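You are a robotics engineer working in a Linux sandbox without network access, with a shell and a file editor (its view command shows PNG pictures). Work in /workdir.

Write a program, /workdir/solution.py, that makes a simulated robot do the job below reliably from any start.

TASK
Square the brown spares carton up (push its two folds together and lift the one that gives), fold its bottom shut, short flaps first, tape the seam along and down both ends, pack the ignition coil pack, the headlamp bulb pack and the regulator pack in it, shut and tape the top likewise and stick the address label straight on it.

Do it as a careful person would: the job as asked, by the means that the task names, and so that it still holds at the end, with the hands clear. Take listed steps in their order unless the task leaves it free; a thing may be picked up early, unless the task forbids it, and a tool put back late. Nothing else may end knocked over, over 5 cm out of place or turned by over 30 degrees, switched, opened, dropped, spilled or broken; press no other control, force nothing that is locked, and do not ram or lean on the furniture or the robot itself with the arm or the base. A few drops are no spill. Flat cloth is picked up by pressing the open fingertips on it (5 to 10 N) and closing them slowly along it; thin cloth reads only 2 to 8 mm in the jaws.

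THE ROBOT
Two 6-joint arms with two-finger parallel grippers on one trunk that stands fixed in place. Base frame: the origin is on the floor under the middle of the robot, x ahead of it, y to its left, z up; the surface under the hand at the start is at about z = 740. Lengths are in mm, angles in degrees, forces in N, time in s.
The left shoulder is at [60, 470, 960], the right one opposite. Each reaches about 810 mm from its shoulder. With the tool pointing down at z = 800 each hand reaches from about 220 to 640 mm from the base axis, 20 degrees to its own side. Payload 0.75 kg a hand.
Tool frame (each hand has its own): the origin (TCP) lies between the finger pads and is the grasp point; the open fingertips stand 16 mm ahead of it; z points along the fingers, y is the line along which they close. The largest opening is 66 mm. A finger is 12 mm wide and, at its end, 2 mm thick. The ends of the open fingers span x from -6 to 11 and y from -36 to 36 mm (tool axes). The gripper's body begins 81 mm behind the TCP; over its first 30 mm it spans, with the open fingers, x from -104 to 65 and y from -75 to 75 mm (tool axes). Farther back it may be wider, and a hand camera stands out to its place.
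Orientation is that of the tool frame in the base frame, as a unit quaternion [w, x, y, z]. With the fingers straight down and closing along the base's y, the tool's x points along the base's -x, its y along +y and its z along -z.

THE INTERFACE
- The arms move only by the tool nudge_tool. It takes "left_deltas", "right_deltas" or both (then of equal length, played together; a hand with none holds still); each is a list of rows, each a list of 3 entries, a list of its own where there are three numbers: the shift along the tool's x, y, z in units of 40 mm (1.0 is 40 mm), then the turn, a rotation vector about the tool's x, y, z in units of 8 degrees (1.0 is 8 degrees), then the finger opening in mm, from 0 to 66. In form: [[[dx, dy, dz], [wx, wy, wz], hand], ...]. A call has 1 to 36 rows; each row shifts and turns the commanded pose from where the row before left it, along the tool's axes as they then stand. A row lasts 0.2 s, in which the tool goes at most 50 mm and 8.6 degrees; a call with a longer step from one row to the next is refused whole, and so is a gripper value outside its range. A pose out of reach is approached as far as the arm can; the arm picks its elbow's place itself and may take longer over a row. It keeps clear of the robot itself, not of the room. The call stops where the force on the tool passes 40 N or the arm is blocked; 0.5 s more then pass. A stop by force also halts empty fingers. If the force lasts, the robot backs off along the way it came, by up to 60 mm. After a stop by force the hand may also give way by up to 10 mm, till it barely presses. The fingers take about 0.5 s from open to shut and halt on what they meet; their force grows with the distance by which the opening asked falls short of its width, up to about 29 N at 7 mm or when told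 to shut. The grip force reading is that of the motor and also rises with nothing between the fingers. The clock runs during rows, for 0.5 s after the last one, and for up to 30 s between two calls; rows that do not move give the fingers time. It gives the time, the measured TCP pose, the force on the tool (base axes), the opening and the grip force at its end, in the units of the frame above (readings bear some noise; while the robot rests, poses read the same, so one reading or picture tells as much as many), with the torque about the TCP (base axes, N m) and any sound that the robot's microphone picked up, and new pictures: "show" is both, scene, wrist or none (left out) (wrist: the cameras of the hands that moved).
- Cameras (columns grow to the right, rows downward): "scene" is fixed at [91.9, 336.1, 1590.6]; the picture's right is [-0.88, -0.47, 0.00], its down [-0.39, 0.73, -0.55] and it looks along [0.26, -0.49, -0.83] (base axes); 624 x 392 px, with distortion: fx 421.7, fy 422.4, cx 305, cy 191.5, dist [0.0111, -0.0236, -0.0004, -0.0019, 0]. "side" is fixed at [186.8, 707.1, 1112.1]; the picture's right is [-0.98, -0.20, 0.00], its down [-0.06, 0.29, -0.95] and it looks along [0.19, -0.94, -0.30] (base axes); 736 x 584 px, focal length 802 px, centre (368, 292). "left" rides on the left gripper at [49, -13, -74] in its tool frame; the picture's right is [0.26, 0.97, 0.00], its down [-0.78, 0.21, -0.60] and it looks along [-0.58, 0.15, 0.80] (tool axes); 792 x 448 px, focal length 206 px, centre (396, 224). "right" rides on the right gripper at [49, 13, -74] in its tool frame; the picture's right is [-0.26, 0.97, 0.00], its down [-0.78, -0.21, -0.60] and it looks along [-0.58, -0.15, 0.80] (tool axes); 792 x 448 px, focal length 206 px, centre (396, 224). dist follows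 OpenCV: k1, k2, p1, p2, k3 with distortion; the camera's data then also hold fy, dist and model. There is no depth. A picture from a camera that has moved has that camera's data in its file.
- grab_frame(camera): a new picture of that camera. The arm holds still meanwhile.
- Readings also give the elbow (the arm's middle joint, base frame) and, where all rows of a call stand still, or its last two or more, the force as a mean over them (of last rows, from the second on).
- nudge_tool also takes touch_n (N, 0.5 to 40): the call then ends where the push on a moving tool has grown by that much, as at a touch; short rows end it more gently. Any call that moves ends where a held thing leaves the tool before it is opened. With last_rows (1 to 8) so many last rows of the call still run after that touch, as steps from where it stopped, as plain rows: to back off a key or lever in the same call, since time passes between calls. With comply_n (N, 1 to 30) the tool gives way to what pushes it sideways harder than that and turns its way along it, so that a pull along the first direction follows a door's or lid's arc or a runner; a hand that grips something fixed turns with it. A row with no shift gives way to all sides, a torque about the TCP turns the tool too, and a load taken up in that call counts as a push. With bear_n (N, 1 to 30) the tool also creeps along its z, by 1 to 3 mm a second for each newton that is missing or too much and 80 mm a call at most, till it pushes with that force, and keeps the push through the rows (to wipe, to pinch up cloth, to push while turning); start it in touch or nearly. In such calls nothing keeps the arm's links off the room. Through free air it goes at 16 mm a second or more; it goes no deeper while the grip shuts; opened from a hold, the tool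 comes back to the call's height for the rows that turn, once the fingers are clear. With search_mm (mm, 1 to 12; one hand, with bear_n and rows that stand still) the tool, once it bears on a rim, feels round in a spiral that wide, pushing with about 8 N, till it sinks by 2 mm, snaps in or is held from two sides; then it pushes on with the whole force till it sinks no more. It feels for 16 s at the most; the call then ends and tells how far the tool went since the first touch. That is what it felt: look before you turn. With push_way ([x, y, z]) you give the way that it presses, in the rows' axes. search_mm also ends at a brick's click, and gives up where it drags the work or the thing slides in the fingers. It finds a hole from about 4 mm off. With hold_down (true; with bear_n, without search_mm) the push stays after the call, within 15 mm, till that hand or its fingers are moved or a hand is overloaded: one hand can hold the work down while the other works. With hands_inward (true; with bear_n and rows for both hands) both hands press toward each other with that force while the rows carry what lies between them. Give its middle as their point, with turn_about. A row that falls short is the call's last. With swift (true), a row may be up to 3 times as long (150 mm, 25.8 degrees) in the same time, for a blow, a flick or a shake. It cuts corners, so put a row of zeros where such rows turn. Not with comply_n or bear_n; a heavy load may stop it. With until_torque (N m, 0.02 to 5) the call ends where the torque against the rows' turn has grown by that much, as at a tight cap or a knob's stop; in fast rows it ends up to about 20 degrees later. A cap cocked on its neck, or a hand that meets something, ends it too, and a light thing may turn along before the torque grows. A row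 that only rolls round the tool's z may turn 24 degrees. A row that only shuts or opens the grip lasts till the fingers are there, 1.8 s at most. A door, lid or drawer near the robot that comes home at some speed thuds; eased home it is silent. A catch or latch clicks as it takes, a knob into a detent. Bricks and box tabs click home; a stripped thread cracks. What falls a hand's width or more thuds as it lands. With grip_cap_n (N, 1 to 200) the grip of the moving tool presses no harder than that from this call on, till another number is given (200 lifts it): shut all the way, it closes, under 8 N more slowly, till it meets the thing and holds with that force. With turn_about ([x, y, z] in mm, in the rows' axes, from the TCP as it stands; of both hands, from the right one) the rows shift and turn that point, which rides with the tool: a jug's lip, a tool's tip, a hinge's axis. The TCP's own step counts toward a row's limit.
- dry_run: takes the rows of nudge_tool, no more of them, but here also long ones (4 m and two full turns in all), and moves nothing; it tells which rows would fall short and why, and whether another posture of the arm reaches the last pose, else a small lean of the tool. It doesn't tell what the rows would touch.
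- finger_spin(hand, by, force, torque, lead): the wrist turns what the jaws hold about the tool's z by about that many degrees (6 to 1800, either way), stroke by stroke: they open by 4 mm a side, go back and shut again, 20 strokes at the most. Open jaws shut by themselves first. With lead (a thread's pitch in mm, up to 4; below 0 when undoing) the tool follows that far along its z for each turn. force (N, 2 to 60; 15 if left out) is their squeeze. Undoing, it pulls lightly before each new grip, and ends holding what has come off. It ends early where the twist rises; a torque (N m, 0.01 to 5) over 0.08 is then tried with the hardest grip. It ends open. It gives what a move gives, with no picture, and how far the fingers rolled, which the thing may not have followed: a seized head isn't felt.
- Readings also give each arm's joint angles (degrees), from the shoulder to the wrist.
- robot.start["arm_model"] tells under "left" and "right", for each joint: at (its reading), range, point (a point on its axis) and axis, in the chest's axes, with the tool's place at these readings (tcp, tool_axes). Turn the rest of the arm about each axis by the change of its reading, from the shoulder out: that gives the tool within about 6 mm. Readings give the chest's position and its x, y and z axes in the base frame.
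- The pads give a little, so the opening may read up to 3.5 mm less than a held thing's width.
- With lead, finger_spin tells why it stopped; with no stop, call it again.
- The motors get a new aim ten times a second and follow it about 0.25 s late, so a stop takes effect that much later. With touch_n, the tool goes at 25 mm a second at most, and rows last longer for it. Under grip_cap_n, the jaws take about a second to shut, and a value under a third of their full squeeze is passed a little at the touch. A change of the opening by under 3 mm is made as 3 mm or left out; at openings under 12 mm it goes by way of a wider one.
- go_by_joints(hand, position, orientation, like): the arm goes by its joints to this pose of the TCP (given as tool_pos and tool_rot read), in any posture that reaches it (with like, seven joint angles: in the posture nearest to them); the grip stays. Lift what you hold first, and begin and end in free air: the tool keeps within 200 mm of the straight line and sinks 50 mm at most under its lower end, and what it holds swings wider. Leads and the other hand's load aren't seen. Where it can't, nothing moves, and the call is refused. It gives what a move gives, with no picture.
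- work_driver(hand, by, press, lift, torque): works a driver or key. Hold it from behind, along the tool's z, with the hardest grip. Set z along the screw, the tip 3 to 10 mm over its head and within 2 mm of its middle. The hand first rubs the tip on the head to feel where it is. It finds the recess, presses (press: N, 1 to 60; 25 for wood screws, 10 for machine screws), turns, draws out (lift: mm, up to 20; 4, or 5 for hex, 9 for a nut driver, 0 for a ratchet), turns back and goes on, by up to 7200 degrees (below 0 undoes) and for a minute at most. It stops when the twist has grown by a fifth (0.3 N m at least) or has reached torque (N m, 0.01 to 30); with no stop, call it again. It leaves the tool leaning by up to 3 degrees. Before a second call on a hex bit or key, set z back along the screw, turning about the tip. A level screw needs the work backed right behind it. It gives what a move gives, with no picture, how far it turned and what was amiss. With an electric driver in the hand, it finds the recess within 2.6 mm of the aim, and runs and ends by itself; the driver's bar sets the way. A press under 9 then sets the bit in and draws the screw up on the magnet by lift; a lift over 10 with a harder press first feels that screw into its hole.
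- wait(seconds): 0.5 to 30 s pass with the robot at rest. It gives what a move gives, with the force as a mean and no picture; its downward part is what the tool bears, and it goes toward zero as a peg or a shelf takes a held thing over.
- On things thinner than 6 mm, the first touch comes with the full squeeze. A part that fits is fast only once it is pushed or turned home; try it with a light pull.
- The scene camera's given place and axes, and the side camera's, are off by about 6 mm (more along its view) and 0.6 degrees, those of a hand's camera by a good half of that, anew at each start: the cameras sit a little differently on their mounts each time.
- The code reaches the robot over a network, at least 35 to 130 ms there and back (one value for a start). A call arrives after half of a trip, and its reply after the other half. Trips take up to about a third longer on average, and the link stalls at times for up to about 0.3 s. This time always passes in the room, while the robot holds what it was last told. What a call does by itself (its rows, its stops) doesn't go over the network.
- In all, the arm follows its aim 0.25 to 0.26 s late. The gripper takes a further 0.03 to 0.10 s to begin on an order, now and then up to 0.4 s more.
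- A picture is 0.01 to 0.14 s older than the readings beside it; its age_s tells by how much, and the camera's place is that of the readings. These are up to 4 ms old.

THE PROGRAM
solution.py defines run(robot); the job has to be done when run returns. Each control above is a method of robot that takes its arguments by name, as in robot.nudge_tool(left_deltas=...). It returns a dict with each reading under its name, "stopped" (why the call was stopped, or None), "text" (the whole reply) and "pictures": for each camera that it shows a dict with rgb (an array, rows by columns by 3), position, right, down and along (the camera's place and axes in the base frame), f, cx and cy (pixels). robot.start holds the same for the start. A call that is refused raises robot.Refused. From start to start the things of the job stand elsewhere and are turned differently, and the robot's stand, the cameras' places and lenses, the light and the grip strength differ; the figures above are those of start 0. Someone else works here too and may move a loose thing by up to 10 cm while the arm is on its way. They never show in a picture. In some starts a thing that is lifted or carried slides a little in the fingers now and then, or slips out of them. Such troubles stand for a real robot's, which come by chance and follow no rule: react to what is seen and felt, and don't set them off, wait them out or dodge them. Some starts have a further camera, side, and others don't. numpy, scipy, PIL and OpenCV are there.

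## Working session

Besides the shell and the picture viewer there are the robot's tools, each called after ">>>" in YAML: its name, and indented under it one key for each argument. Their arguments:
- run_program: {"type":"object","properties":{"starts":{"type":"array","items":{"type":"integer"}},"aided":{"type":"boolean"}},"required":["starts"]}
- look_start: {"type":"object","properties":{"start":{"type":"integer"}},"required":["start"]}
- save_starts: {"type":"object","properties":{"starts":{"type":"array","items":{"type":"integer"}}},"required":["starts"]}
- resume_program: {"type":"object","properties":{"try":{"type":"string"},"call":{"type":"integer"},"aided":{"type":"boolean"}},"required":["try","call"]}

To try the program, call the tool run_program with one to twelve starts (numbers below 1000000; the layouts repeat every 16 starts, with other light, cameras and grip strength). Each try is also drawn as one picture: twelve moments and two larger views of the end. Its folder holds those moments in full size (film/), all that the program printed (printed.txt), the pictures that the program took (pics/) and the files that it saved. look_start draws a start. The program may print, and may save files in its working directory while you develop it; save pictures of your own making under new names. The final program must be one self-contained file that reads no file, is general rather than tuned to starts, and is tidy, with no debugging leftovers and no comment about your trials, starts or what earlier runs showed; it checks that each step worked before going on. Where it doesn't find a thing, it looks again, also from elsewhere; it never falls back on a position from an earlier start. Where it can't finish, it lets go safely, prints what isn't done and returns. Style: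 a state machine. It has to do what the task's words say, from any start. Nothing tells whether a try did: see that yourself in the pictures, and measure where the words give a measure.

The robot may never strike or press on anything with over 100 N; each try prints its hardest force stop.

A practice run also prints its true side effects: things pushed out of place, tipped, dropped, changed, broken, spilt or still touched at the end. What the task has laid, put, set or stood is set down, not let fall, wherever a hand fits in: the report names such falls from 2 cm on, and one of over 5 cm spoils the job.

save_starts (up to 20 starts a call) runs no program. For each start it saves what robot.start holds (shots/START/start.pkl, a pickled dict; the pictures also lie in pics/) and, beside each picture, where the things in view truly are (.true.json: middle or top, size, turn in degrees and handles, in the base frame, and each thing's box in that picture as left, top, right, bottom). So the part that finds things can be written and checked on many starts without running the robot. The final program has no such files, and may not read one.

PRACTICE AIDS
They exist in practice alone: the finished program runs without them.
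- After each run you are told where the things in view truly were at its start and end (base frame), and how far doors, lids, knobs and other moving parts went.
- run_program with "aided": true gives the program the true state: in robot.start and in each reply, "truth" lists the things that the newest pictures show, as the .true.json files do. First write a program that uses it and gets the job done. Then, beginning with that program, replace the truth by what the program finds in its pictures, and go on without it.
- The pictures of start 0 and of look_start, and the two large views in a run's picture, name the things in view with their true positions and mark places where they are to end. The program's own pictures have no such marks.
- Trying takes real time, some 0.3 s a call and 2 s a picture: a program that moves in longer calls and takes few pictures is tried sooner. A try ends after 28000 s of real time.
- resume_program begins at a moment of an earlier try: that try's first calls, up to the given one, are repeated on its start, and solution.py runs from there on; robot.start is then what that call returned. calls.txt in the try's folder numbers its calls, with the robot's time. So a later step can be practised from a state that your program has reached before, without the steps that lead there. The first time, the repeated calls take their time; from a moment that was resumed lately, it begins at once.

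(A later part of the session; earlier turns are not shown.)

```bash
cd /workdir && cat src/j6.py
```

```text
AHEAD={BLUE:18,YELLOW:0,GREEN:0}; SLOTS=((-31,747),(25,747),(-3,792))
TABLE_TOP=Shape([(V(500,0,TABLE-20),np.eye(3),V(600,1200,20),GREY)])
class Pack:
    """A pack as it lies: x holds its middle's x and y, its yaw, its middle's height, its pitch and its roll."""
    def __init__(s,kind,size,x): s.kind,s.size,s.x=kind,size,x
    def at(s,x): return Pack(s.kind,s.size,x)
    def resting(s,x,level): return s.at(V(*x[:3],level+s.size[2]/2,0,0))
    def reversed(s): return s.at(s.x*[1,1,1,1,-1,-1]+[0,0,180,0,0,0])
    def pose(s): return s.x[[0,1,3]],turn(Z,s.x[2])@turn(Y,s.x[4])@turn(X,s.x[5])
    def shape(s): return Shape([(*s.pose(),s.size/2,s.kind)])
    def stowing_hold(s): return V(20,AHEAD[s.kind],13)
    def grasp(s,hold,up=0,push=None):
        """Waypoint of a hand; hold is its tilt and how far ahead of the middle and how deep its fingertips are."""
        c,R=s.pose(); return tip(c+R@V(hold[1],0,s.size[2]/2-hold[2]+up),R@tilted(X,hold[0]))+(None,push)
    def in_hand(s,hold):
        """The held pack in the tool frame."""
        G=tilted(X,hold[0]).T; return block(s.size,s.kind).placed(Z*16-G@V(hold[1],0,s.size[2]-hold[2]),G)
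    def room(s,hand,hold,things):
        """The least of the joints' slack and the hand's clearance on the way down to the pack."""
        poses=[s.grasp(hold,up) for up in(60,30,0)]; room=min(slack(hand,poses),spare_reach(hand,*poses[0][:2])-4)
        return room if room<5 else min(room,clearance(things,[w[:2]+(s.size[1]+10,) for w in poses]))
def tumbled_pack(views,kind,near):
    """Search all the ways in which a pack could lie near a place for the one that best covers its colour."""
    gains=[]
    for view in views:
        own=view.material(kind); hidden=np.max([view.dark]+[view.colour(k) for k in PACKS if k!=kind],0)
        gain=own-.5*(1-own)*(1-hidden); gains.append(cv2.resize(gain,None,fx=.5,fy=.5,interpolation=cv2.INTER_AREA)/(own.sum()/4+100))
    def misfit(x,size):
        c,R=Pack(kind,size,x).pose(); corners=c+CORNERS*size/2@R.T; total=abs(corners[:,2].min()-TABLE-5)/400
        for view,gain in zip(views,gains):
            mask=cv2.fillConvexPoly(np.zeros(gain.shape,np.uint8),cv2.convexHull(np.int32(view.project(corners)*8-8)),1,8,4)
            total-=gain[mask>0].sum()
        return total
    bounds=[(near[0]-50,near[0]+50),(near[1]-50,near[1]+50),(-100,100),(TABLE+15,TABLE+85),(-50,50),(-45,45)]
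    found=[(differential_evolution(misfit,bounds,(size,),maxiter=50,popsize=10,seed=0,polish=False),size) for size in(PACKS[kind],PACKS[kind][[0,2,1]])]
    best,size=min(found,key=lambda f:f[0].fun); return Pack(kind,size,best.x)
class Packing:
    """Putting the packs into the carton."""
    def level(s,x): return TABLE+9*(BOARD(s.places['board']).distance(V(x[0],x[1],TABLE+1)[None])<0)
    def around(s,pack):
        """What stands round a pack."""
        things=STAND+TABLE_TOP+upright(FEEDER,TABLE)(s.places['label'])+THINGS['label'](s.places['label'])+upright(block((227,157,178),CARD),TABLE)(s.places['box'])
        return sum((other.shape() for other in s.unpacked if other.kind!=pack.kind),things+THINGS['gun'](s.places['gun']))
    def grasps(s,hand,pack,holds):
        """Room, pack and hold of each way in which the hand could take the pack, the roomiest first."""
        things=s.around(pack); ways=[(way.room(hand,hold,things),way,hold) for hold in holds for way in(pack,pack.reversed())]
        return sorted((way for way in ways if way[0]>4),key=lambda way:-way[0])
    def relay(s,hand,pack):
        """The hand's best grasp and the place to which it can bring the pack for the right hand to stow."""
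        things=s.around(pack); board=BOARD(s.places['board']); plans=[]
        first=(s.grasps(hand,pack,[V(tilt,0,20) for tilt in(15,25,35)]) or s.grasps(hand,pack,[V(tilt,ahead,14) for tilt in range(-15,46,10) for ahead in(0,-18,18)]))[:6]
        for y in(V(a,b,yaw) for a in range(290,500,20) for b in range(-130,171,20) for yaw in range(-160,180,20) if first):
            z=s.level(y); goal=pack.resting(y,z); hold=pack.stowing_hold()
            if spare_reach('right',*goal.grasp(hold,60)[:2])<8: continue
            outline=goal.shape().edges(); middle=upright(block((50,pack.size[1],1),pack.kind),TABLE)(y).corners(); outline[:,2]=np.maximum(outline[:,2],TABLE+20)
            if outline[:,0].min()<265 or (board.distance(outline*[1,1,0]+Z*TABLE)<6 if z==TABLE else any(s.level(p)==TABLE for p in middle)): continue
            room=min(things.distance(outline)-4,goal.room('right',hold,things),15)
            if room>4: plans+=[(min(room,g[0]+4,way.room(hand,g[2],things))-norm(y[:2]-pack.x[:2])/200,*g[1:],way) for g in first for way in(goal,goal.reversed())]
        best=max(plans,key=lambda plan:plan[0],default=(0,))
        if best[0]>1.5: print('relay',hand,round(best[0]),I(best[1].x),best[2],I(best[3].x)); return best[1:]
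    def pick(s,hand,pack,hold):
        """Look again from above, then take the pack and lift it; false if it has been moved."""
        A=s.arms; other='left' if hand=='right' else 'right'; s.unpacked=[pack]+[p for p in s.unpacked if p.kind!=pack.kind]
        A.play({hand:A.over(hand,*pack.grasp(hold,60)[:2],940,min(66,pack.size[1]+16)),other:A.over(other,*fk(other,PARKS[0]),940)})
        flat=not pack.x[4:].any(); moved=(lambda x:pack.resting(x,s.level(x))) if flat else pack.at
        x=s.locate('pack',lambda x:moved(x).shape(),[pack.x[:3] if flat else pack.x],(8,8,6) if flat else(8,8,6,4,4,4),('scene',hand),pack.pose()[0],940)
        s.unpacked[0]=seen=moved(x); s.tell('k0',('scene',hand))
        if norm(seen.x[:2]-pack.x[:2])>12 or abs(seen.x[2]-pack.x[2])>10: return False
        A.approach(**{hand:[seen.grasp(hold,up) for up in(40,hold[2]+8,5,0)]}); A.grip(hand,0,12); s.tell()
        if abs(A.opening(hand)+1.5-pack.size[1])>4.5: raise Trouble('the pack is not in the fingers')
        A.carry(hand,1.2,pack.in_hand(hold).corners()); A.shift(hand,Z*60,15); return True
    def find_held(s,hand,pack,hold):
        """How the pack now sits in the fingers."""
        view=s.view(hand); pose=s.arms.pose(hand)
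        fits=[fit([view],lambda x:pack.in_hand(x).placed(*pose),hold+d,(6,6,4),(10,7,4,3)) for d in(O,X*8,-X*8,Y*8,-Y*8,-Z*6)]
        seen,_,share=fits[0] if fits[0][2]>.48 else max(fits,key=lambda f:f[2])
        print('   held',s.robot.n,np.round(seen,1),round(share,2))
        return seen if share>.3 else hold
    def set_down(s,hand,goal,hold):
        A=s.arms; A.path(hand,[goal.grasp(hold,5),goal.grasp(hold,-1,-Z*3)],4,free=()); s.tell('k2',('scene',hand))
        A.carry(hand); A.grip(hand,goal.size[1]+9,200,2)
    def pack(s):
        """Take the next pack: the flattest one last, and with the right hand if it can; else a hand passes one on."""
        if not s.unpacked: s.tick('packing'); return 'spread'
        order=sorted(s.unpacked,key=lambda pack:(pack.x[3]<TABLE+40,pack.kind))
        for pack in order:
            if (pack.kind!=GREEN or len(order)==1) and (ways:=s.grasps('right',pack,[pack.stowing_hold()])): return 'stow' if s.pick('right',*ways[0][1:]) else 'pack'
            for hand in SIDE:
                if plan:=s.relay(hand,pack): return s.pass_on(hand,*plan)
        raise Trouble('no hand can get at a pack')
    def pass_on(s,hand,pack,hold,goal):
        A=s.arms
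        if s.pick(hand,pack,hold):
            A.play({hand:A.over(hand,*goal.grasp(hold,25)[:2],max([TABLE+54]+[p.shape().corners()[:,2].max() for p in s.unpacked[1:]])+14)}); hold=s.find_held(hand,pack,hold); s.set_down(hand,goal,hold)
            A.path(hand,[goal.grasp(hold,60,O)],15); s.unpacked[0]=goal
        return 'pack'
    def over_carton(s,rim,pack,along,hold,level):
        """Waypoint of the right hand, more upright than it will set the pack down, so that its camera passes the flap."""
        return pack.resting(V(*rim.at(max(along,-15),17-AHEAD[pack.kind],0)[:2],rim.yaw+90),level).grasp(hold-X*8,0,O)
    def in_carton(s,kind):
        """Whether the right hand, which is over the carton, sees the pack in it."""
        rim=Rim(s.places['box'],s.end); seen=s.view('right').shows(kind,np.array([rim.at(a,b,-40) for a in range(-100,101,5) for b in range(-70,71,5)]))
        print('   inside',round(seen.mean(),3)); return seen.mean()>.02
    def stow(s):
        """Lower the pack into its place in the carton."""
        A=s.arms; h='right'; pack=s.unpacked[0]; along,z=SLOTS[-len(s.unpacked)]; hold=pack.stowing_hold(); rim=Rim(s.places['box'],s.end); old=rim.c
        entry=lambda level:s.over_carton(rim,pack,along,hold,level)
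        A.play({h:A.over(h,*entry(945)[:2],930)}); hold=s.find_held(h,pack,hold); rim=s.find_box(3); s.tell('k1',('scene',h))
        if norm(rim.c-old)>25: return 'stow'
        hold=np.clip(hold,pack.stowing_hold()-(3,10,9),pack.stowing_hold()+(4,7,3)); goal=pack.resting(V(*rim.at(along,23-AHEAD[pack.kind],0)[:2],rim.yaw+90),z)
        A.approach(right=[entry(935),entry(900)]); A.path(h,[entry(870)],15); A.path(h,[entry(z+45)],10,free=()); s.tell('k3',('scene','side'))
        A.path(h,[goal.grasp(hold,20)],8,3,free=()); s.set_down(h,goal,hold)
        A.path(h,[goal.grasp(hold,20,O),entry(z+45),entry(945)],12,3,free=()); s.tell('k4',('scene',h))
        if not s.in_carton(pack.kind): raise Trouble('the pack is not in the carton')
        s.unpacked.pop(0); return 'pack'
    def find_pack(s):
        """After a mishap: find the pack in the carton or on the table, however it lies, and see where the others now are."""
        A=s.arms; pack=s.unpacked[0]; rim=Rim(s.places['box'],s.end)
        A.play({'left':A.over('left',*fk('left',PARKS[0]),940,66),'right':A.over('right',*s.over_carton(rim,pack,0,pack.stowing_hold(),945)[:2],940,66)})
        if s.in_carton(pack.kind): s.unpacked.pop(0); return 'pack'
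        views,near=s.look_round(lambda scene:patch(scene,pack.kind,60,TABLE+35,PACK_AREA),940); pack=tumbled_pack(views,pack.kind,near); others=[]
        for other in s.unpacked[1:]:
            make=lambda x:other.resting(x,s.level(x)).shape()+pack.shape(); x,_,share=fit(views,make,search(views,make,other.x[:3],24,4,24,6),(8,8,6))
            others.append(other.resting(x,s.level(x)) if share>.4 else other)
        x,_,share=fit(views,lambda x:sum((other.shape() for other in others),pack.at(x).shape()),pack.x,(6,6,6,6,6,6),(8,6,4,3))
        print('tumbled',I(pack.x),'>',I(x),pack.size,round(share,2),[I(o.x[:3]) for o in others])
        if share<.35: raise Trouble('the pack is not to be seen')
        flat=pack.resting(x,s.level(x)); s.unpacked=[flat if np.abs(flat.x-x).max()<4 else pack.at(x)]+others; return 'pack'
```

```bash
cd /workdir && cat src/head.py src/kin.py src/arms.py src/j9.py src/dev.py
```

```text
import numpy as np, cv2, copy, time, os, pickle
from collections import Counter
from contextlib import suppress
from scipy.spatial.transform import Rotation as Rot
from itertools import count
from scipy.optimize import differential_evolution
np.set_printoptions(precision=1, suppress=True, linewidth=160)
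X,Y,Z=np.eye(3); O=np.zeros(3)
def q2R(q): return Rot.from_quat([q[1],q[2],q[3],q[0]]).as_matrix()
def R2q(R):
    q=Rot.from_matrix(R).as_quat(); return [q[3],q[0],q[1],q[2]]
def unit(v): v=np.asarray(v,float); return v/np.linalg.norm(v)
def V(*a): return np.array(a,float)
norm=np.linalg.norm
def capped(v,most): return v*min(1,most/(norm(v)+1e-9))
def frame(z,x):
    z=unit(z); x=np.asarray(x,float); x=unit(x-z*(x@z)); return np.column_stack([x,np.cross(z,x),z])
def rv(v): return Rot.from_rotvec(np.radians(v)).as_matrix()
def logR(R): return Rot.from_matrix(R).as_rotvec(degrees=True)
CAMP={'left':np.array([49,-13,-74.]),'right':np.array([49,13,-74.])}
CAMA={'left':np.array([[0.26,0.97,0],[-0.78,0.21,-0.6],[-0.58,0.15,0.8]]).T,'right':np.array([[-0.26,0.97,0],[-0.78,-0.21,-0.6],[-0.58,-0.15,0.8]]).T}
def look(h,campos,target,imgdown,up=25):
    z=unit(np.array(target,float)-campos); d=np.array(imgdown,float); d=unit(d-z*(d@z)); x=np.cross(d,z)
    a=np.radians(up); z2=z*np.cos(a)+d*np.sin(a); d2=np.cross(z2,x)
    U,_,W=np.linalg.svd(CAMA[h]); R=np.column_stack([x,d2,z2])@(U@W).T
    return np.array(campos,float)-R@CAMP[h],R
SIDE={'left':1,'right':-1}
def rx(a): c,s=np.cos(a),np.sin(a); return np.array([[1,0,0],[0,c,-s],[0,s,c]])
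def ry(a): c,s=np.cos(a),np.sin(a); return np.array([[c,0,s],[0,1,0],[-s,0,c]])
def rz(a): c,s=np.cos(a),np.sin(a); return np.array([[c,-s,0],[s,c,0],[0,0,1]])
def heading(deg): return rz(np.radians(deg))@X
def shoulder(h): return V(60,470*SIDE[h],960)
L1,L2,L3,A0=305.94,300.0,199.8,np.arctan2(60,300)
LO=np.array([-175,-104,2,-175,-105,-175.]);HI=np.array([175,70,178,175,126,175.])
def fk(h,q,full=False):
    s=-SIDE[h]; q=np.radians(q)
    S=np.array([60,470*SIDE[h],960.])
    R1=rz(s*q[0]); E=S+R1@ry(q[1]+A0)@[0,0,L1]
    R3=R1@ry(q[1]+q[2]); W=E+R3@[0,0,L2]
    R=R3@rz(s*q[3])@ry(q[4])@rz(s*q[5])
    p=W+R[:,2]*L3
    return (p,R,E,W) if full else (p,R)
def ik(h,p,R,flip=False):
    s=-SIDE[h]; S=np.array([60,470*SIDE[h],960.])
    W=np.asarray(p,float)-R[:,2]*L3-S
    az=np.arctan2(W[1],W[0]); r=np.hypot(W[0],W[1]); d=np.hypot(r,W[2])
    c=(d*d-L1*L1-L2*L2)/(2*L1*L2)
    if abs(c)>1: return None
    b=np.arccos(c); up=np.arctan2(r,W[2])-np.arctan2(L2*np.sin(b),L1+L2*c)
    q2=up-A0; q3=b+A0
    M=(rz(az)@ry(q2+q3)).T@R
    q5=np.arccos(np.clip(M[2,2],-1,1)); q4=np.arctan2(M[1,2],M[0,2]); q6=np.arctan2(M[2,1],-M[2,0])
    if flip: q5,q4,q6=-q5,q4-np.copysign(np.pi,q4),q6-np.copysign(np.pi,q6)
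    return np.degrees([s*az,q2,q3,s*q4,q5,s*q6])
def margin(q): return -99 if q is None else float(min((q-LO).min(),(HI-q).min()))
def ikn(h,p,R,near):
    a,b=ik(h,p,R),ik(h,p,R,True)
    if a is None: return None
    return min((a,b),key=lambda q:np.abs(q-near).sum())
def jac(h,q):
    p,R=fk(h,q); cols=[]
    for d in np.eye(6)*.01:
        a,B=fk(h,q+d); cols.append(np.r_[(a-p)/1000/np.radians(.01),logR(B@R.T)/.01])
    return np.array(cols).T

class Trouble(Exception):
    """A step did not go as planned."""
class OutOfReach(Trouble):
    """A hand cannot get to a pose."""
class Dropped(Trouble):
    """A held thing left the fingers."""
STIFF=V(105,265,220,45,45,12)
PLAY=V(.33,.55,.5,.3,.2,.35); SAG=V(0,.15,.15,0,0,0)
BODY=[(x,y,z) for y in range(-75,76,25) for x,z in((-19,-81),(19,-81),(-30,-108),(30,-108))]+[(x,y,z) for y in(-24,0,24) for x,z in(
      (56,-68),(63,-80),(-104,-105),(-85,-98),(-66,-108),(-106,-128),(34,-160),(-34,-160),(35,-230),(-35,-230))]
FINGER=np.array([(2+side*wide,thick,z) for side in(-1,0,1) for wide,thick,z in((8,2,16),(14,12,-5),(21,21,-25),(27,25,-40),(26,25,-53),(25,25,-67))])
def hull(p,R,gap=66):
    """Points on the outside of a hand."""
    finger=FINGER+Y*gap/2; return p+np.vstack([BODY,finger,finger*[1,-1,1]])@R.T
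def clearance(shape,poses):
    """Least distance between the hand, at any of the waypoints, and the shape."""
    return shape.distance(np.vstack([hull(*w[:3]) for w in poses]))
def lowest(p,R): return hull(p,R)[:,2].min()
def tilted(d,tilt,roll=180):
    """Tool axes that point down, tilted toward d; at roll 180 the camera is underneath."""
    t=np.radians(tilt); return frame(unit(d)*np.sin(t)-Z*np.cos(t),unit(d)*np.cos(t)+Z*np.sin(t))@rz(np.radians(roll))
def tip(p,R): return p-R[:,2]*16,R
def blend(A,B,k): return A@rv(logR(A.T@B)*k)
def slack(hand,poses,flip=False):
    """Least room to a joint limit along a list of poses, in degrees; below zero if out of reach."""
    q=ik(hand,*poses[0][:2],flip); least=margin(q)
    for w in poses[1:]:
        if q is None: break
        n=ikn(hand,*w[:2],q); least=min(least,margin(n) if n is None or np.abs(n-q).max()<70 else -50); q=n
    return least
def spare_reach(hand,p,R): return L1+L2-norm(p-R[:,2]*L3-shoulder(hand))
class Arms:
    """Moves both arms along waypoints (place, axes, opening, push), making up for joint zeros, friction and softness."""
    def __init__(s,robot,rig):
        s.robot,s.rig,s.now=robot,rig,robot.start
        s.gap={h:66 for h in SIDE}; s.load={h:(0,O) for h in SIDE}; s.below={h:O[None] for h in SIDE}; s.cmd,s.goal,s.way,s.push,s.trust={},{},{},{},{}
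        s.reset()
    def reset(s,hands=SIDE):
        for h in hands: s.cmd[h],s.goal[h],s.way[h],s.push[h],s.trust[h]=s.reading(h),s.pose(h),np.zeros(6),np.zeros(6),1.
    def reading(s,h): return V(*s.now[h+'_tool_pos']),q2R(s.now[h+'_tool_rot'])
    def raw(s,h):
        q=np.delete(s.now[h+'_joint angles'],2); n=ikn(h,*s.reading(h),q); return q if n is None else n
    def joints(s,h): return s.raw(h)+s.rig.zeros(h)[:6]
    def pose(s,h): return fk(h,s.joints(h))
    def error(s,h): return s.pose(h)[0]-s.goal[h][0]
    def opening(s,h): return s.now[h+'_finger_gap']
    def laden(s,h): return s.load[h][0]>0
    def carry(s,h,weight=0,outline=O[None]):
        """Note what the hand holds: its weight and points on its outside, in the tool frame."""
        s.load[h]=weight,outline.mean(0); s.below[h]=outline
    def bend(s,h,q,push):
        weight,at=s.load[h]; total=push+np.r_[Z*weight,np.cross(fk(h,q)[1]@at/1000,Z*weight)]
        return np.degrees(jac(h,q).T@total/STIFF) if total.any() else 0
    def felt(s,h):
        """The force that the hand exerts, from how far its joints trail their command."""
        q=s.raw(h); aim=ikn(h,*s.cmd[h],q)
        if aim is None: return O
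        return np.linalg.lstsq(jac(h,q)[:3].T/STIFF[:,None],np.radians(aim+SAG-PLAY*s.way[h]-q-s.bend(h,q,np.zeros(6))),rcond=None)[0]
    def commands(s,h,path):
        q=s.joints(h); way=s.way[h]; out=[]
        for w in path:
            n=ikn(h,w[0],w[1],q)
            if margin(n)<0: raise OutOfReach(f'the {h} hand cannot reach {np.round(w[0])}')
            way=np.clip(way+(n-q)/.15,-1,1); q=n; push=np.r_[w[3],O][:6] if len(w)>3 else s.push[h]
            out.append(fk(h,q-s.rig.zeros(h)[:6]+PLAY*way-SAG+s.bend(h,q,push))+(w[2] if len(w)>2 else None,way,push))
        return out
    def send(s,**rows):
        s.now=s.robot.nudge_tool(**rows); why=s.now['stopped'] or ''; slipped='left the tool' in why
        lost=[h for h in SIDE if s.laden(h) and (s.opening(h)<10 or slipped and f'({h} hand)' in why)]
        for h in lost: s.carry(h)
        if why: s.reset([h for h in SIDE if not slipped or h+'_deltas' in rows])
        if slipped or lost: raise Dropped('what was held has left the fingers')
        if why: raise Trouble(why)
    def play(s,paths,free=SIDE):
        """Run dense paths together; hands named in free touch nothing, so what error they end with is corrected."""
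        n=max(map(len,paths.values())); paths={h:v+[v[-1]]*(n-len(v)) for h,v in paths.items()}
        aims={h:s.commands(h,v) for h,v in paths.items()}
        for i in range(0,n,36):
            rows={}
            for h,v in aims.items():
                p,R=s.cmd[h]; rows[h+'_deltas']=[]
                for w in v[i:i+36]:
                    if w[2] is not None: s.gap[h]=w[2]
                    d=capped(R.T@(w[0]-p),49); r=capped(logR(R.T@w[1]),8.5)
                    rows[h+'_deltas'].append([(d/40).tolist(),(r/8).tolist(),float(s.gap[h])]); p,R=p+R@d,R@rv(r)
                s.cmd[h],s.way[h],s.push[h],s.goal[h]=(p,R),w[3],w[4],paths[h][min(i+35,n-1)][:2]
            s.send(**rows)
        for h in paths:
            if h in free:
                p,R=s.pose(h); g=s.trust[h]; s.trust[h]=max(.35,g*.6)
                s.cmd[h]=(s.cmd[h][0]+g*capped(p-s.goal[h][0],12),rv(g*capped(logR(R@s.goal[h][1].T),3))@s.cmd[h][1])
    def line(s,h,points,step=30,turn=6,start=None):
        """Dense straight path through waypoints; an entry left out or None stays as it is."""
        p0,R0=start or s.goal[h]; f0=s.push[h]; out=[]
        for w in points:
            p1,R1,gap,f1=(tuple(w)+(None,)*3)[:4]
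            p1=p0 if p1 is None else p1; R1=R0 if R1 is None else R1; f1=f0 if f1 is None else np.r_[f1,np.zeros(6-len(f1))]
            r=logR(R0.T@R1); n=max(1,int(np.ceil(max(norm(p1-p0)/step,norm(r)/turn,norm(f1-f0)/1.5))))
            out+=[(p0+(p1-p0)*i/n,R0@rv(r*i/n),gap,f0+(f1-f0)*i/n) for i in range(1,n+1)]; p0,R0,f0=p1,R1,f1
        return out
    def arc(s,h,p,R,flip=False,start=None):
        """Path on which every joint turns evenly."""
        q0=ikn(h,*(start or s.goal[h]),s.joints(h)); q1=ik(h,p,R,flip)
        if q0 is None or margin(q1)<0: raise OutOfReach(f'the {h} hand cannot reach {np.round(p)}')
        n=max(2,int(np.abs(q1-q0).max()/10))
        while True:
            w=[fk(h,q0+(q1-q0)*i/n) for i in range(n+1)]
            if all(norm(a[0]-b[0])<38 and norm(logR(a[1].T@b[1]))<7 for a,b in zip(w,w[1:])): return w[1:]
            n+=1+n//8
    def over(s,h,p,R,floor,gap=None,flip=False):
        """Path to a pose that keeps the whole hand above the height floor on the way."""
        def up(p,R):
            rise=floor-min(lowest(p,R),(p+s.below[h]@R.T)[:,2].min()); p=p+Z*max(0,rise)
            return p+unit((shoulder(h)+R[:,2]*L3-p)*[1,1,0])*max(0,8-spare_reach(h,p,R))*1.2*(rise>0),R
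        first=up(*s.goal[h])
        return s.line(h,[first+(None,O)]+[up(*w)+(gap,) for w in s.arc(h,*up(p,R),flip,first)]+[(p,R,gap)],40,7.5)
    def path(s,h,points,step=30,turn=6,free=SIDE): s.play({h:s.line(h,points,step,turn)},free)
    def approach(s,step=15,**ways):
        """Stop at each waypoint of a straight way and correct the error, so as to arrive exactly."""
        for points in zip(*ways.values()):
            for h in ways: s.trust[h]=max(s.trust[h],.85)
            s.play({h:s.line(h,[w],step) for h,w in zip(ways,points)})
    def both(s,left,right,step=30,turn=6,free=SIDE): s.play({'left':s.line('left',left,step,turn),'right':s.line('right',right,step,turn)},free)
    def shift(s,h,d,step=30,free=SIDE): s.path(h,[(s.goal[h][0]+d,)],step,free=free)
    def grip(s,h,gap,cap=None,rows=1):
        s.gap[h]=gap; s.send(**{h+'_deltas':[[[0,0,0],[0,0,0],float(gap)]]*rows},**({'grip_cap_n':cap} if cap else {}))

RETRY={**dict.fromkeys(('square','reopen','upend'),'inspect'),**dict.fromkeys(('take_gun','aim_gun','hold_flaps','tape','tape_on','cut','put_gun'),'find_gun'),
       'place_box':'shift_box','short_flaps':'spread','crease_short':'spread','pack':'find_pack','stow':'find_pack',
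       'lay_label':'press_label','press_label':'check_label'}
class Job(Looking,Erecting,Folding,Taping,Turning,Packing,Labelling):
    """The state machine: each state is a method that gives the name of the next one."""
    def __init__(s,robot):
        s.robot=robot; s.rig=Rig(); s.arms=Arms(robot,s.rig); s.state='survey'; s.failures=Counter(); s.places={}; s.unpacked=[]
        s.eye=s.end=s.failed=s.then=s.gun_rest=s.held=s.skew=None; s.strip_laid=False
        s.todo=['squaring the carton','folding the bottom','taping the bottom','packing','folding the top','taping the top','sticking the label on straight']
    def tick(s,part):
        if part in s.todo: s.todo.remove(part)
    def let_go(s):
        """Take all push off and back the hands away; what is being carried stays in the hand."""
        A=s.arms; A.both(*[[A.pose(h)+(None,O)] for h in SIDE],free=())
        for h in SIDE:
            if A.laden(h): continue
            if A.gap[h]==0 and A.opening(h)>1: A.grip(h,min(66,A.opening(h)+20),200)
            p,R=A.goal[h]; back=next((d for d in(100,60,30,15) if slack(h,[(p-R[:,2]*d+Z*5,R)])>0),0); A.path(h,[(p-R[:,2]*back+Z*5,R)],15,free=())
    def lay_down(s,hand):
        """Lower a pack until something bears it, and open the hand."""
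        A=s.arms
        for _ in range(30):
            A.shift(hand,-Z*8,8,())
            if A.error(hand)[2]>7: break
        A.carry(hand); A.grip(hand,min(66,A.opening(hand)+12),200,2); A.shift(hand,Z*60,15,())
    def recover(s):
        """Get clear after a step has failed, and choose the state that takes the job up again."""
        A=s.arms; s.let_go()
        if s.gun_rest and A.laden('right'): return 'put_gun'
        if s.failed=='stow' and A.laden('right'): return 'stow'
        for h in filter(A.laden,SIDE): s.lay_down(h)
        return RETRY.get(s.failed,s.failed)
    def finish(s):
        """Put down what is still held, take the hands clear and tell what is not done."""
        with suppress(Trouble,s.robot.Refused):
            if s.todo: s.let_go()
            if s.gun_rest and s.arms.laden('right'): s.put_gun()
            for h in filter(s.arms.laden,SIDE): s.lay_down(h)
            s.park(1000 if s.todo else 900); s.tell('n',('scene','side'))
        print('Not done: '+', '.join(s.todo) if s.todo else 'The job is done.')
    def step(s):
        try: s.state=getattr(s,s.state)()
        except (Trouble,s.robot.Refused) as trouble:
            print(f'{s.state}: {trouble}'); s.failures[s.state]+=1; s.tell('tr%d'%s.failures.total(),('scene','side','left','right'))
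            if s.state!='recover': s.failed=s.state
            s.state='recover' if s.failures[s.state]<4 and s.failures.total()<10 else 'finish'
    def work(s):
        for steps in count():
            if not s.state: break
            if steps>120: s.state='finish'
            s.step()
def run(robot):
    Job(robot).work()

import glob,traceback
class Proxy:
    def __init__(s,r): s.r=r; s.start=s.last=r.start; s.n=s.nt=0; s.Refused=r.Refused; s.truth={}; s.pics=0; s.note(r.start)
    def note(s,r):
        for t in r.get('truth') or []: s.truth[t['name'].replace('brown spares ','')]=dict(t,n=s.n)
    def __getattr__(s,name):
        f=getattr(s.r,name)
        def call(**k):
            r=f(**k); s.n+=1; s.note(r)
            if 't' in r: s.last=r; s.nt=s.n
            if name=='grab_frame':
                c=k['camera']; pickle.dump(dict(r['pictures'][c],truth=r.get('truth'),q={h:JOB.arms.raw(h) for h in SIDE}),open(f'p{s.n}_{c}.pkl','wb'))
            else:
                if r['stopped']: print('  STOP',s.n,r['stopped'][:150])
                for l in r['text'].split('\n'):
                    if 'heard' in l or 'out of reach' in l or 'fell short' in l or 'falls short' in l: print('   >>',s.n,l[:160])
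            return r
        return call
def _key(r): return (r['t'],*r['left_tool_pos'],*r['right_tool_pos'])
def I(v): return ' '.join(str(int(round(x))) for x in v)
def _tell(s,name=None,cams=('scene',)):
    r=s.robot; n=r.n
    if not AIDED: return
    for c in cams:
        try: pic=r.grab_frame(camera=c)['pictures'][c]
        except Exception: continue
        if name: cv2.imwrite(name+{'scene':'c','side':'i','right':'r','left':'l'}[c]+'.png',pic['rgb'][:,:,::-1])
    T={k:t for k,t in r.truth.items() if t['n']>n}; A=s.arms
    try: c,B,th=truthbox(T); o=f"c {I(c)} l {np.degrees(np.arctan2(B[1,0],B[0,0])):.0f}/{np.degrees(np.arcsin(B[2,0])):.0f} hz {B[2,2]:.2f} th {th:.0f}"
    except Exception: o='-'
    fl=lambda e:'/'.join(str(round(T[k]['now'])) if (k:=f'carton {w} {e} flap') in T else '-' for w in('front','back','left','right'))
    if 'red tape gun' in T and A.load['right'][0]:
        g=T['red tape gun']; rim=Rim(s.places['box'],s.end); p,R=A.pose('right'); d=unit(V(*g['centre'])-g['handles'][0]); G0=R@gun_in_hand(V(62,0,0,0,0,3) if s.held is None else s.held)[1]
        G=Rot.align_vectors([d,G0[:,1]],[unit(V(93.4,17,0)),Y],weights=[100,1])[0].as_matrix(); ro=V(*g['centre'])+G@V(135,-52,0)-(c+Z*50.5 if o!='-' else rim.c)
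        o+=f" ro {I((ro@rim.along,ro@rim.across,ro[2]))} gt {I(logR(G0.T@G))}"
    print('   T',name or '',o,'B',fl('bottom'),'T',fl('top'),'|',*[f"{h[0]} e {I(A.error(h))} f {I(A.felt(h))} g{A.opening(h):.0f}" for h in SIDE])
def _safe(s,*a):
    try: _tell(s,*a)
    except Exception as e: print('   tell failed',repr(e)[:80])
Job.tell=_safe
_cal=Rig.calibrate
def _calibrate(s,views,places):
    p,sh=_cal(s,views,places); print('   cal',' '.join(f'{n}:{I(x)}' for n,x in p.items()),'|',I([100*a for n,a in sh]),'| q',I(s.fix[6:12]),',',I(s.fix[18:24])); return p,sh
Rig.calibrate=_calibrate
def run(robot):
    global JOB,AIDED
    P=Proxy(robot); JOB=job=Job(P); states={}; AIDED='truth' in robot.start or any('truth' in x for x in [robot.start])
    if robot.start['t']>0:
        best=(9,None,None)
        for f in sorted(glob.glob('/workdir/runs/*/job.pkl'))[::-1]:
            try: d=pickle.load(open(f,'rb'))
            except Exception: continue
            for k in d:
                e=np.abs(np.array(k)-_key(robot.start)).max()
                if e<best[0]-1e-6: best=(e,f,d[k])
        j,a,r,P.n,P.truth,AIDED=pickle.loads(best[2]); job.__dict__.update(j); job.arms.__dict__.update(a); job.rig.__dict__.update(r); P.nt=P.n; print('resumed',best[:2])
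        job.arms.__dict__.setdefault('below',{h:O[None] for h in SIDE}); exec(PATCH,globals())
        job.unpacked=[Pack(*k) if isinstance(k,tuple) else Pack(k,PACKS[k],None).resting(job.places[k],job.level(job.places[k])) for k in job.unpacked]
        if not isinstance(job.gun_rest,tuple): job.gun_rest=None
    step=Job.step; t0=time.time()
    def hooked(s):
        s.arms.now={a:b for a,b in s.arms.now.items() if a not in('pictures','truth')}
        strip=lambda o:{a:[(p.kind,p.size,p.x) for p in b] if a=='unpacked' else b for a,b in o.__dict__.items() if a not in('robot','arms','rig')}
        if P.last is not robot.start: states[_key(P.last)]=pickle.dumps((strip(s),strip(s.arms),strip(s.rig),P.nt,P.truth,AIDED)); pickle.dump(states,open('job.pkl','wb'))
        print(f"== {s.state} call {P.nt} t={P.last['t']:.0f} real={time.time()-t0:.0f}")
        if s.state in UNTIL and P.last is not robot.start: s.state=None; return
        step(s)
    Job.step=hooked
    try: job.work()
    except Exception: print(*[l[:150] for l in traceback.format_exc().split('\n') if l.strip() and not set(l)<=set(' ~^')][-6:],sep='\n'); job.tell('end',('scene','side'))
    print(f"== end call {P.n} t={P.last['t']:.0f} real={time.time()-t0:.0f}")
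```

```bash
cd /workdir && grep -v "^\s*\(truth\|T \)" runs/104_start22/log.txt | cut -c1-200 | grep -n "==\|relay\|found\|TROUBLE\|Trouble\|trouble" | sed -n '1,140p'
```

```text
1:== survey call 0 t=0 real=0
3:== draw_near call 16 t=36 real=61
4:== square call 16 t=36 real=61
5:   found 22 [376.6, -180.0, -110.7] [1.1 0.8] 0.64
10:== upend call 44 t=92 real=124
11:   found 49 [382.3, -160.9, -110.5, 83.4] [0.9 1.2] 0.6
12:== place_box call 56 t=109 real=141
13:== short_flaps call 60 t=115 real=147
14:   found 64 [357.0, -166.4, -46.3, 76.4, 1.0, 0.3, 5.7, -3.8] [0.9 1. ] 0.52
15:== crease_short call 80 t=138 real=179
16:   found 84 [358.7, -169.2, -45.1, 87.2, 1.3, -2.0, 41.6, 45.8] [1.  0.9] 0.51
18:== crease_short call 97 t=160 real=208
19:   found 102 [356.5, -173.8, -43.5, 87.4, -0.5, -2.0, 45.8, 97.8] [0.9 1. ] 0.39
20:   found 106 [354.5, -170.7, -43.4, 88.4, 1.7, -4.2, 42.1, 96.4] [0.9 0.9] 0.53
21:== long_flaps call 120 t=186 real=241
22:   found 125 [354.9, -170.3, -42.5, 88.5, 1.9, -1.2, 93.3, 98.3] [1.  1.2] 0.67
23:   found 147 [354.8, -169.1, -42.8, 89.4, 46.7, 46.0, 91.8, 98.2] [1.  1.1] 0.68
24:== take_gun call 144 t=201 real=269
25:   found 151 [480.2, -511.0, 31.5] [1.2 1.2] 0.79
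26:== aim_gun call 162 t=222 real=291
29:   found 173 [355.0, -172.9, -43.2, 87.9, 45.3, 46.7, 91.9, 98.1] [0.9 1. ] 0.75
30:== hold_flaps call 166 t=231 real=310
31:== tape call 176 t=238 real=318
36:== tape_on call 190 t=254 real=346
41:== cut call 213 t=285 real=401
43:== put_gun call 221 t=294 real=415
45:== check_tape call 239 t=320 real=447
46:   found 246 [353.1, -171.7, -43.0, 87.5, 90.2, 88.8, 90.0, 90.0] [0.9 0.9] 0.55
48:== swing call 243 t=331 real=458
49:   found 256 [354.4, -172.0, -42.8, 87.9, 90.1, 88.3, 90.0, 90.0] [1. 1.] 0.47
50:== flip call 263 t=347 real=477
51:   found 267 [377.0, -182.9, -12.2, 89.2, 89.9, 88.4, 90.0, 90.0] [1.  0.9] 0.45
52:== swing call 264 t=353 real=489
53:   found 273 [380.2, -184.6, -12.5, 87.3, 89.5, 89.0, 90.1, 90.0] [0.9 0.8] 0.41
54:== flip call 280 t=374 real=509
55:   found 284 [332.9, -177.9, -13.7, 87.5, 89.3, 88.5, 90.1, 90.0] [0.9 0.8] 0.46
56:== swing call 281 t=380 real=518
57:   found 290 [332.6, -178.5, -13.7, 87.7, 87.8, 88.0, 90.0, 90.0] [0.9 0.8] 0.43
58:== flip call 297 t=400 real=539
59:   found 301 [382.7, -182.7, 3.0, 88.9, 87.0, 87.1, 90.1, 90.0] [1.  0.8] 0.58
60:== shift_box call 314 t=427 real=573
61:   found 318 [383.9, -185.2, 3.0, 91.6, 1.5, 1.5, 2.1, -1.4] [1.1 1. ] 0.57
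62:== place_box call 323 t=437 real=584
63:== pack call 327 t=443 real=590
64:relay left 14 329 246 180 770 0 0 [15.  0. 20.] 430 10 260 761 0 0
65:   found 330 [330.4, 246.8, 179.9] [1.2 1.1] 0.74
67:== pack call 346 t=468 real=617
68:   found 349 [431.3, 11.5, 440.3] [1.1 1.4] 0.85
69:== stow call 358 t=480 real=629
71:   found 363 [379.8, -178.0, -46.0, 92.5, -0.1, 1.6, 1.2, -9.2] [1.1 1.3] 0.45
73:== pack call 377 t=499 real=655
74:   found 383 [283.7, 138.1, 90.5] [1.1 1. ] 0.81
75:== stow call 392 t=510 real=665
77:   found 397 [375.9, -176.0, -46.2, 91.7, 1.8, 1.4, 2.2, -10.4] [1.3 1.4] 0.42
79:== pack call 411 t=529 real=692
80:relay left 15 374 138 90 767 0 0 [25.  0. 20.] 310 110 80 767 0 0
81:   found 417 [374.7, 151.3, 90.0] [1.1 1.1] 0.41
82:== pack call 415 t=537 real=702
83:relay left 15 375 151 90 767 0 0 [25.  0. 20.] 310 110 80 767 0 0
84:   found 422 [374.8, 137.8, 90.3] [1.1 1. ] 0.79
85:== pack call 420 t=543 real=710
86:relay left 15 375 138 90 767 0 0 [25.  0. 20.] 310 110 80 767 0 0
87:   found 427 [374.9, 151.4, 90.1] [1.1 1.1] 0.42
88:== pack call 425 t=549 real=719
89:relay left 15 375 151 90 767 0 0 [25.  0. 20.] 310 110 80 767 0 0
90:   found 432 [374.9, 137.8, 90.1] [1.1 1. ] 0.78
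91:== pack call 430 t=554 real=728
92:relay left 15 375 138 90 767 0 0 [25.  0. 20.] 310 110 80 767 0 0
93:   found 437 [374.6, 150.7, 90.0] [1.1 1.1] 0.43
94:== pack call 435 t=560 real=738
95:relay left 15 375 151 90 767 0 0 [25.  0. 20.] 310 110 80 767 0 0
96:   found 442 [374.9, 137.8, 90.1] [1.1 1. ] 0.78
97:== pack call 440 t=566 real=747
98:relay left 15 375 138 90 767 0 0 [25.  0. 20.] 310 110 80 767 0 0
99:   found 447 [374.7, 151.0, 90.1] [1.1 1.1] 0.43
100:== pack call 445 t=572 real=756
101:relay left 15 375 151 90 767 0 0 [25.  0. 20.] 310 110 80 767 0 0
102:   found 452 [374.9, 137.9, 90.2] [1.1 1. ] 0.77
103:== pack call 450 t=578 real=764
104:relay left 15 375 138 90 767 0 0 [25.  0. 20.] 310 110 80 767 0 0
105:   found 457 [374.9, 151.0, 90.0] [1.1 1.1] 0.42
106:== pack call 455 t=583 real=773
107:relay left 15 375 151 90 767 0 0 [25.  0. 20.] 310 110 80 767 0 0
108:   found 462 [374.7, 137.8, 90.2] [1.1 1. ] 0.78
109:== pack call 460 t=589 real=781
110:relay left 15 375 138 90 767 0 0 [25.  0. 20.] 310 110 80 767 0 0
111:   found 467 [374.8, 151.5, 90.0] [1.1 1.1] 0.42
112:== pack call 465 t=595 real=791
113:relay left 15 375 152 90 767 0 0 [25.  0. 20.] 310 110 80 767 0 0
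114:   found 472 [374.7, 137.8, 90.2] [1.1 1. ] 0.78
115:== pack call 470 t=600 real=799
116:relay left 15 375 138 90 767 0 0 [25.  0. 20.] 310 110 80 767 0 0
117:   found 477 [374.8, 151.3, 90.0] [1.1 1.1] 0.45
118:== pack call 475 t=606 real=808
119:relay left 15 375 151 90 767 0 0 [25.  0. 20.] 310 110 80 767 0 0
120:   found 482 [374.8, 137.8, 90.2] [1.1 1. ] 0.78
121:== pack call 480 t=612 real=817
122:relay left 15 375 138 90 767 0 0 [25.  0. 20.] 310 110 80 767 0 0
123:   found 487 [374.8, 150.7, 89.9] [1.1 1.1] 0.44
124:== pack call 485 t=618 real=825
125:relay left 15 375 151 90 767 0 0 [25.  0. 20.] 310 110 80 767 0 0
126:   found 492 [374.8, 137.9, 90.2] [1.1 1. ] 0.76
127:== pack call 490 t=624 real=834
128:relay left 15 375 138 90 767 0 0 [25.  0. 20.] 310 110 80 767 0 0
129:   found 497 [374.8, 151.4, 89.9] [1.1 1.1] 0.43
130:== pack call 495 t=630 real=844
131:relay left 15 375 151 90 767 0 0 [25.  0. 20.] 310 110 80 767 0 0
132:   found 502 [374.9, 137.9, 90.3] [1.1 1. ] 0.78
133:== pack call 500 t=635 real=852
134:relay left 15 375 138 90 767 0 0 [25.  0. 20.] 310 110 80 767 0 0
135:   found 507 [374.7, 150.4, 90.0] [1.1 1.1] 0.44
136:== pack call 505 t=641 real=862
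137:relay left 15 375 150 90 767 0 0 [25.  0. 20.] 310 110 80 767 0 0
138:   found 512 [374.9, 137.9, 90.1] [1.1 1. ] 0.78
139:== pack call 510 t=647 real=871
140:relay left 15 375 138 90 767 0 0 [25.  0. 20.] 310 110 80 767 0 0
141:   found 517 [374.8, 150.6, 89.9] [1.1 1.1] 0.44
142:== pack call 515 t=653 real=880
143:relay left 15 375 151 90 767 0 0 [25.  0. 20.] 310 110 80 767 0 0
144:   found 522 [374.7, 137.9, 90.1] [1.1 1. ] 0.76
145:== pack call 520 t=659 real=888
146:relay left 15 375 138 90 767 0 0 [25.  0. 20.] 310 110 80 767 0 0
147:   found 527 [374.7, 150.4, 90.0] [1.1 1.1] 0.43
148:== pack call 525 t=665 real=897
149:relay left 15 375 150 90 767 0 0 [25.  0. 20.] 310 110 80 767 0 0
150:   found 532 [374.7, 137.9, 90.3] [1.1 1. ] 0.76
151:== pack call 530 t=670 real=906
152:relay left 15 375 138 90 767 0 0 [25.  0. 20.] 310 110 80 767 0 0
153:   found 537 [375.0, 150.7, 89.9] [1.1 1.1] 0.44
154:== pack call 535 t=676 real=917
155:relay left 15 375 151 90 767 0 0 [25.  0. 20.] 310 110 80 767 0 0
156:   found 542 [375.0, 137.9, 90.2] [1.1 1. ] 0.77
157:== pack call 540 t=682 real=925
158:relay left 15 375 138 90 767 0 0 [25.  0. 20.] 310 110 80 767 0 0
159:   found 547 [374.8, 150.6, 90.0] [1.1 1.1] 0.43
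160:== pack call 545 t=688 real=934
161:relay left 15 375 151 90 767 0 0 [25.  0. 20.] 310 110 80 767 0 0
162:   found 552 [375.0, 138.0, 90.2] [1.1 1. ] 0.78
163:== pack call 550 t=694 real=942
164:relay left 15 375 138 90 767 0 0 [25.  0. 20.] 310 110 80 767 0 0
```

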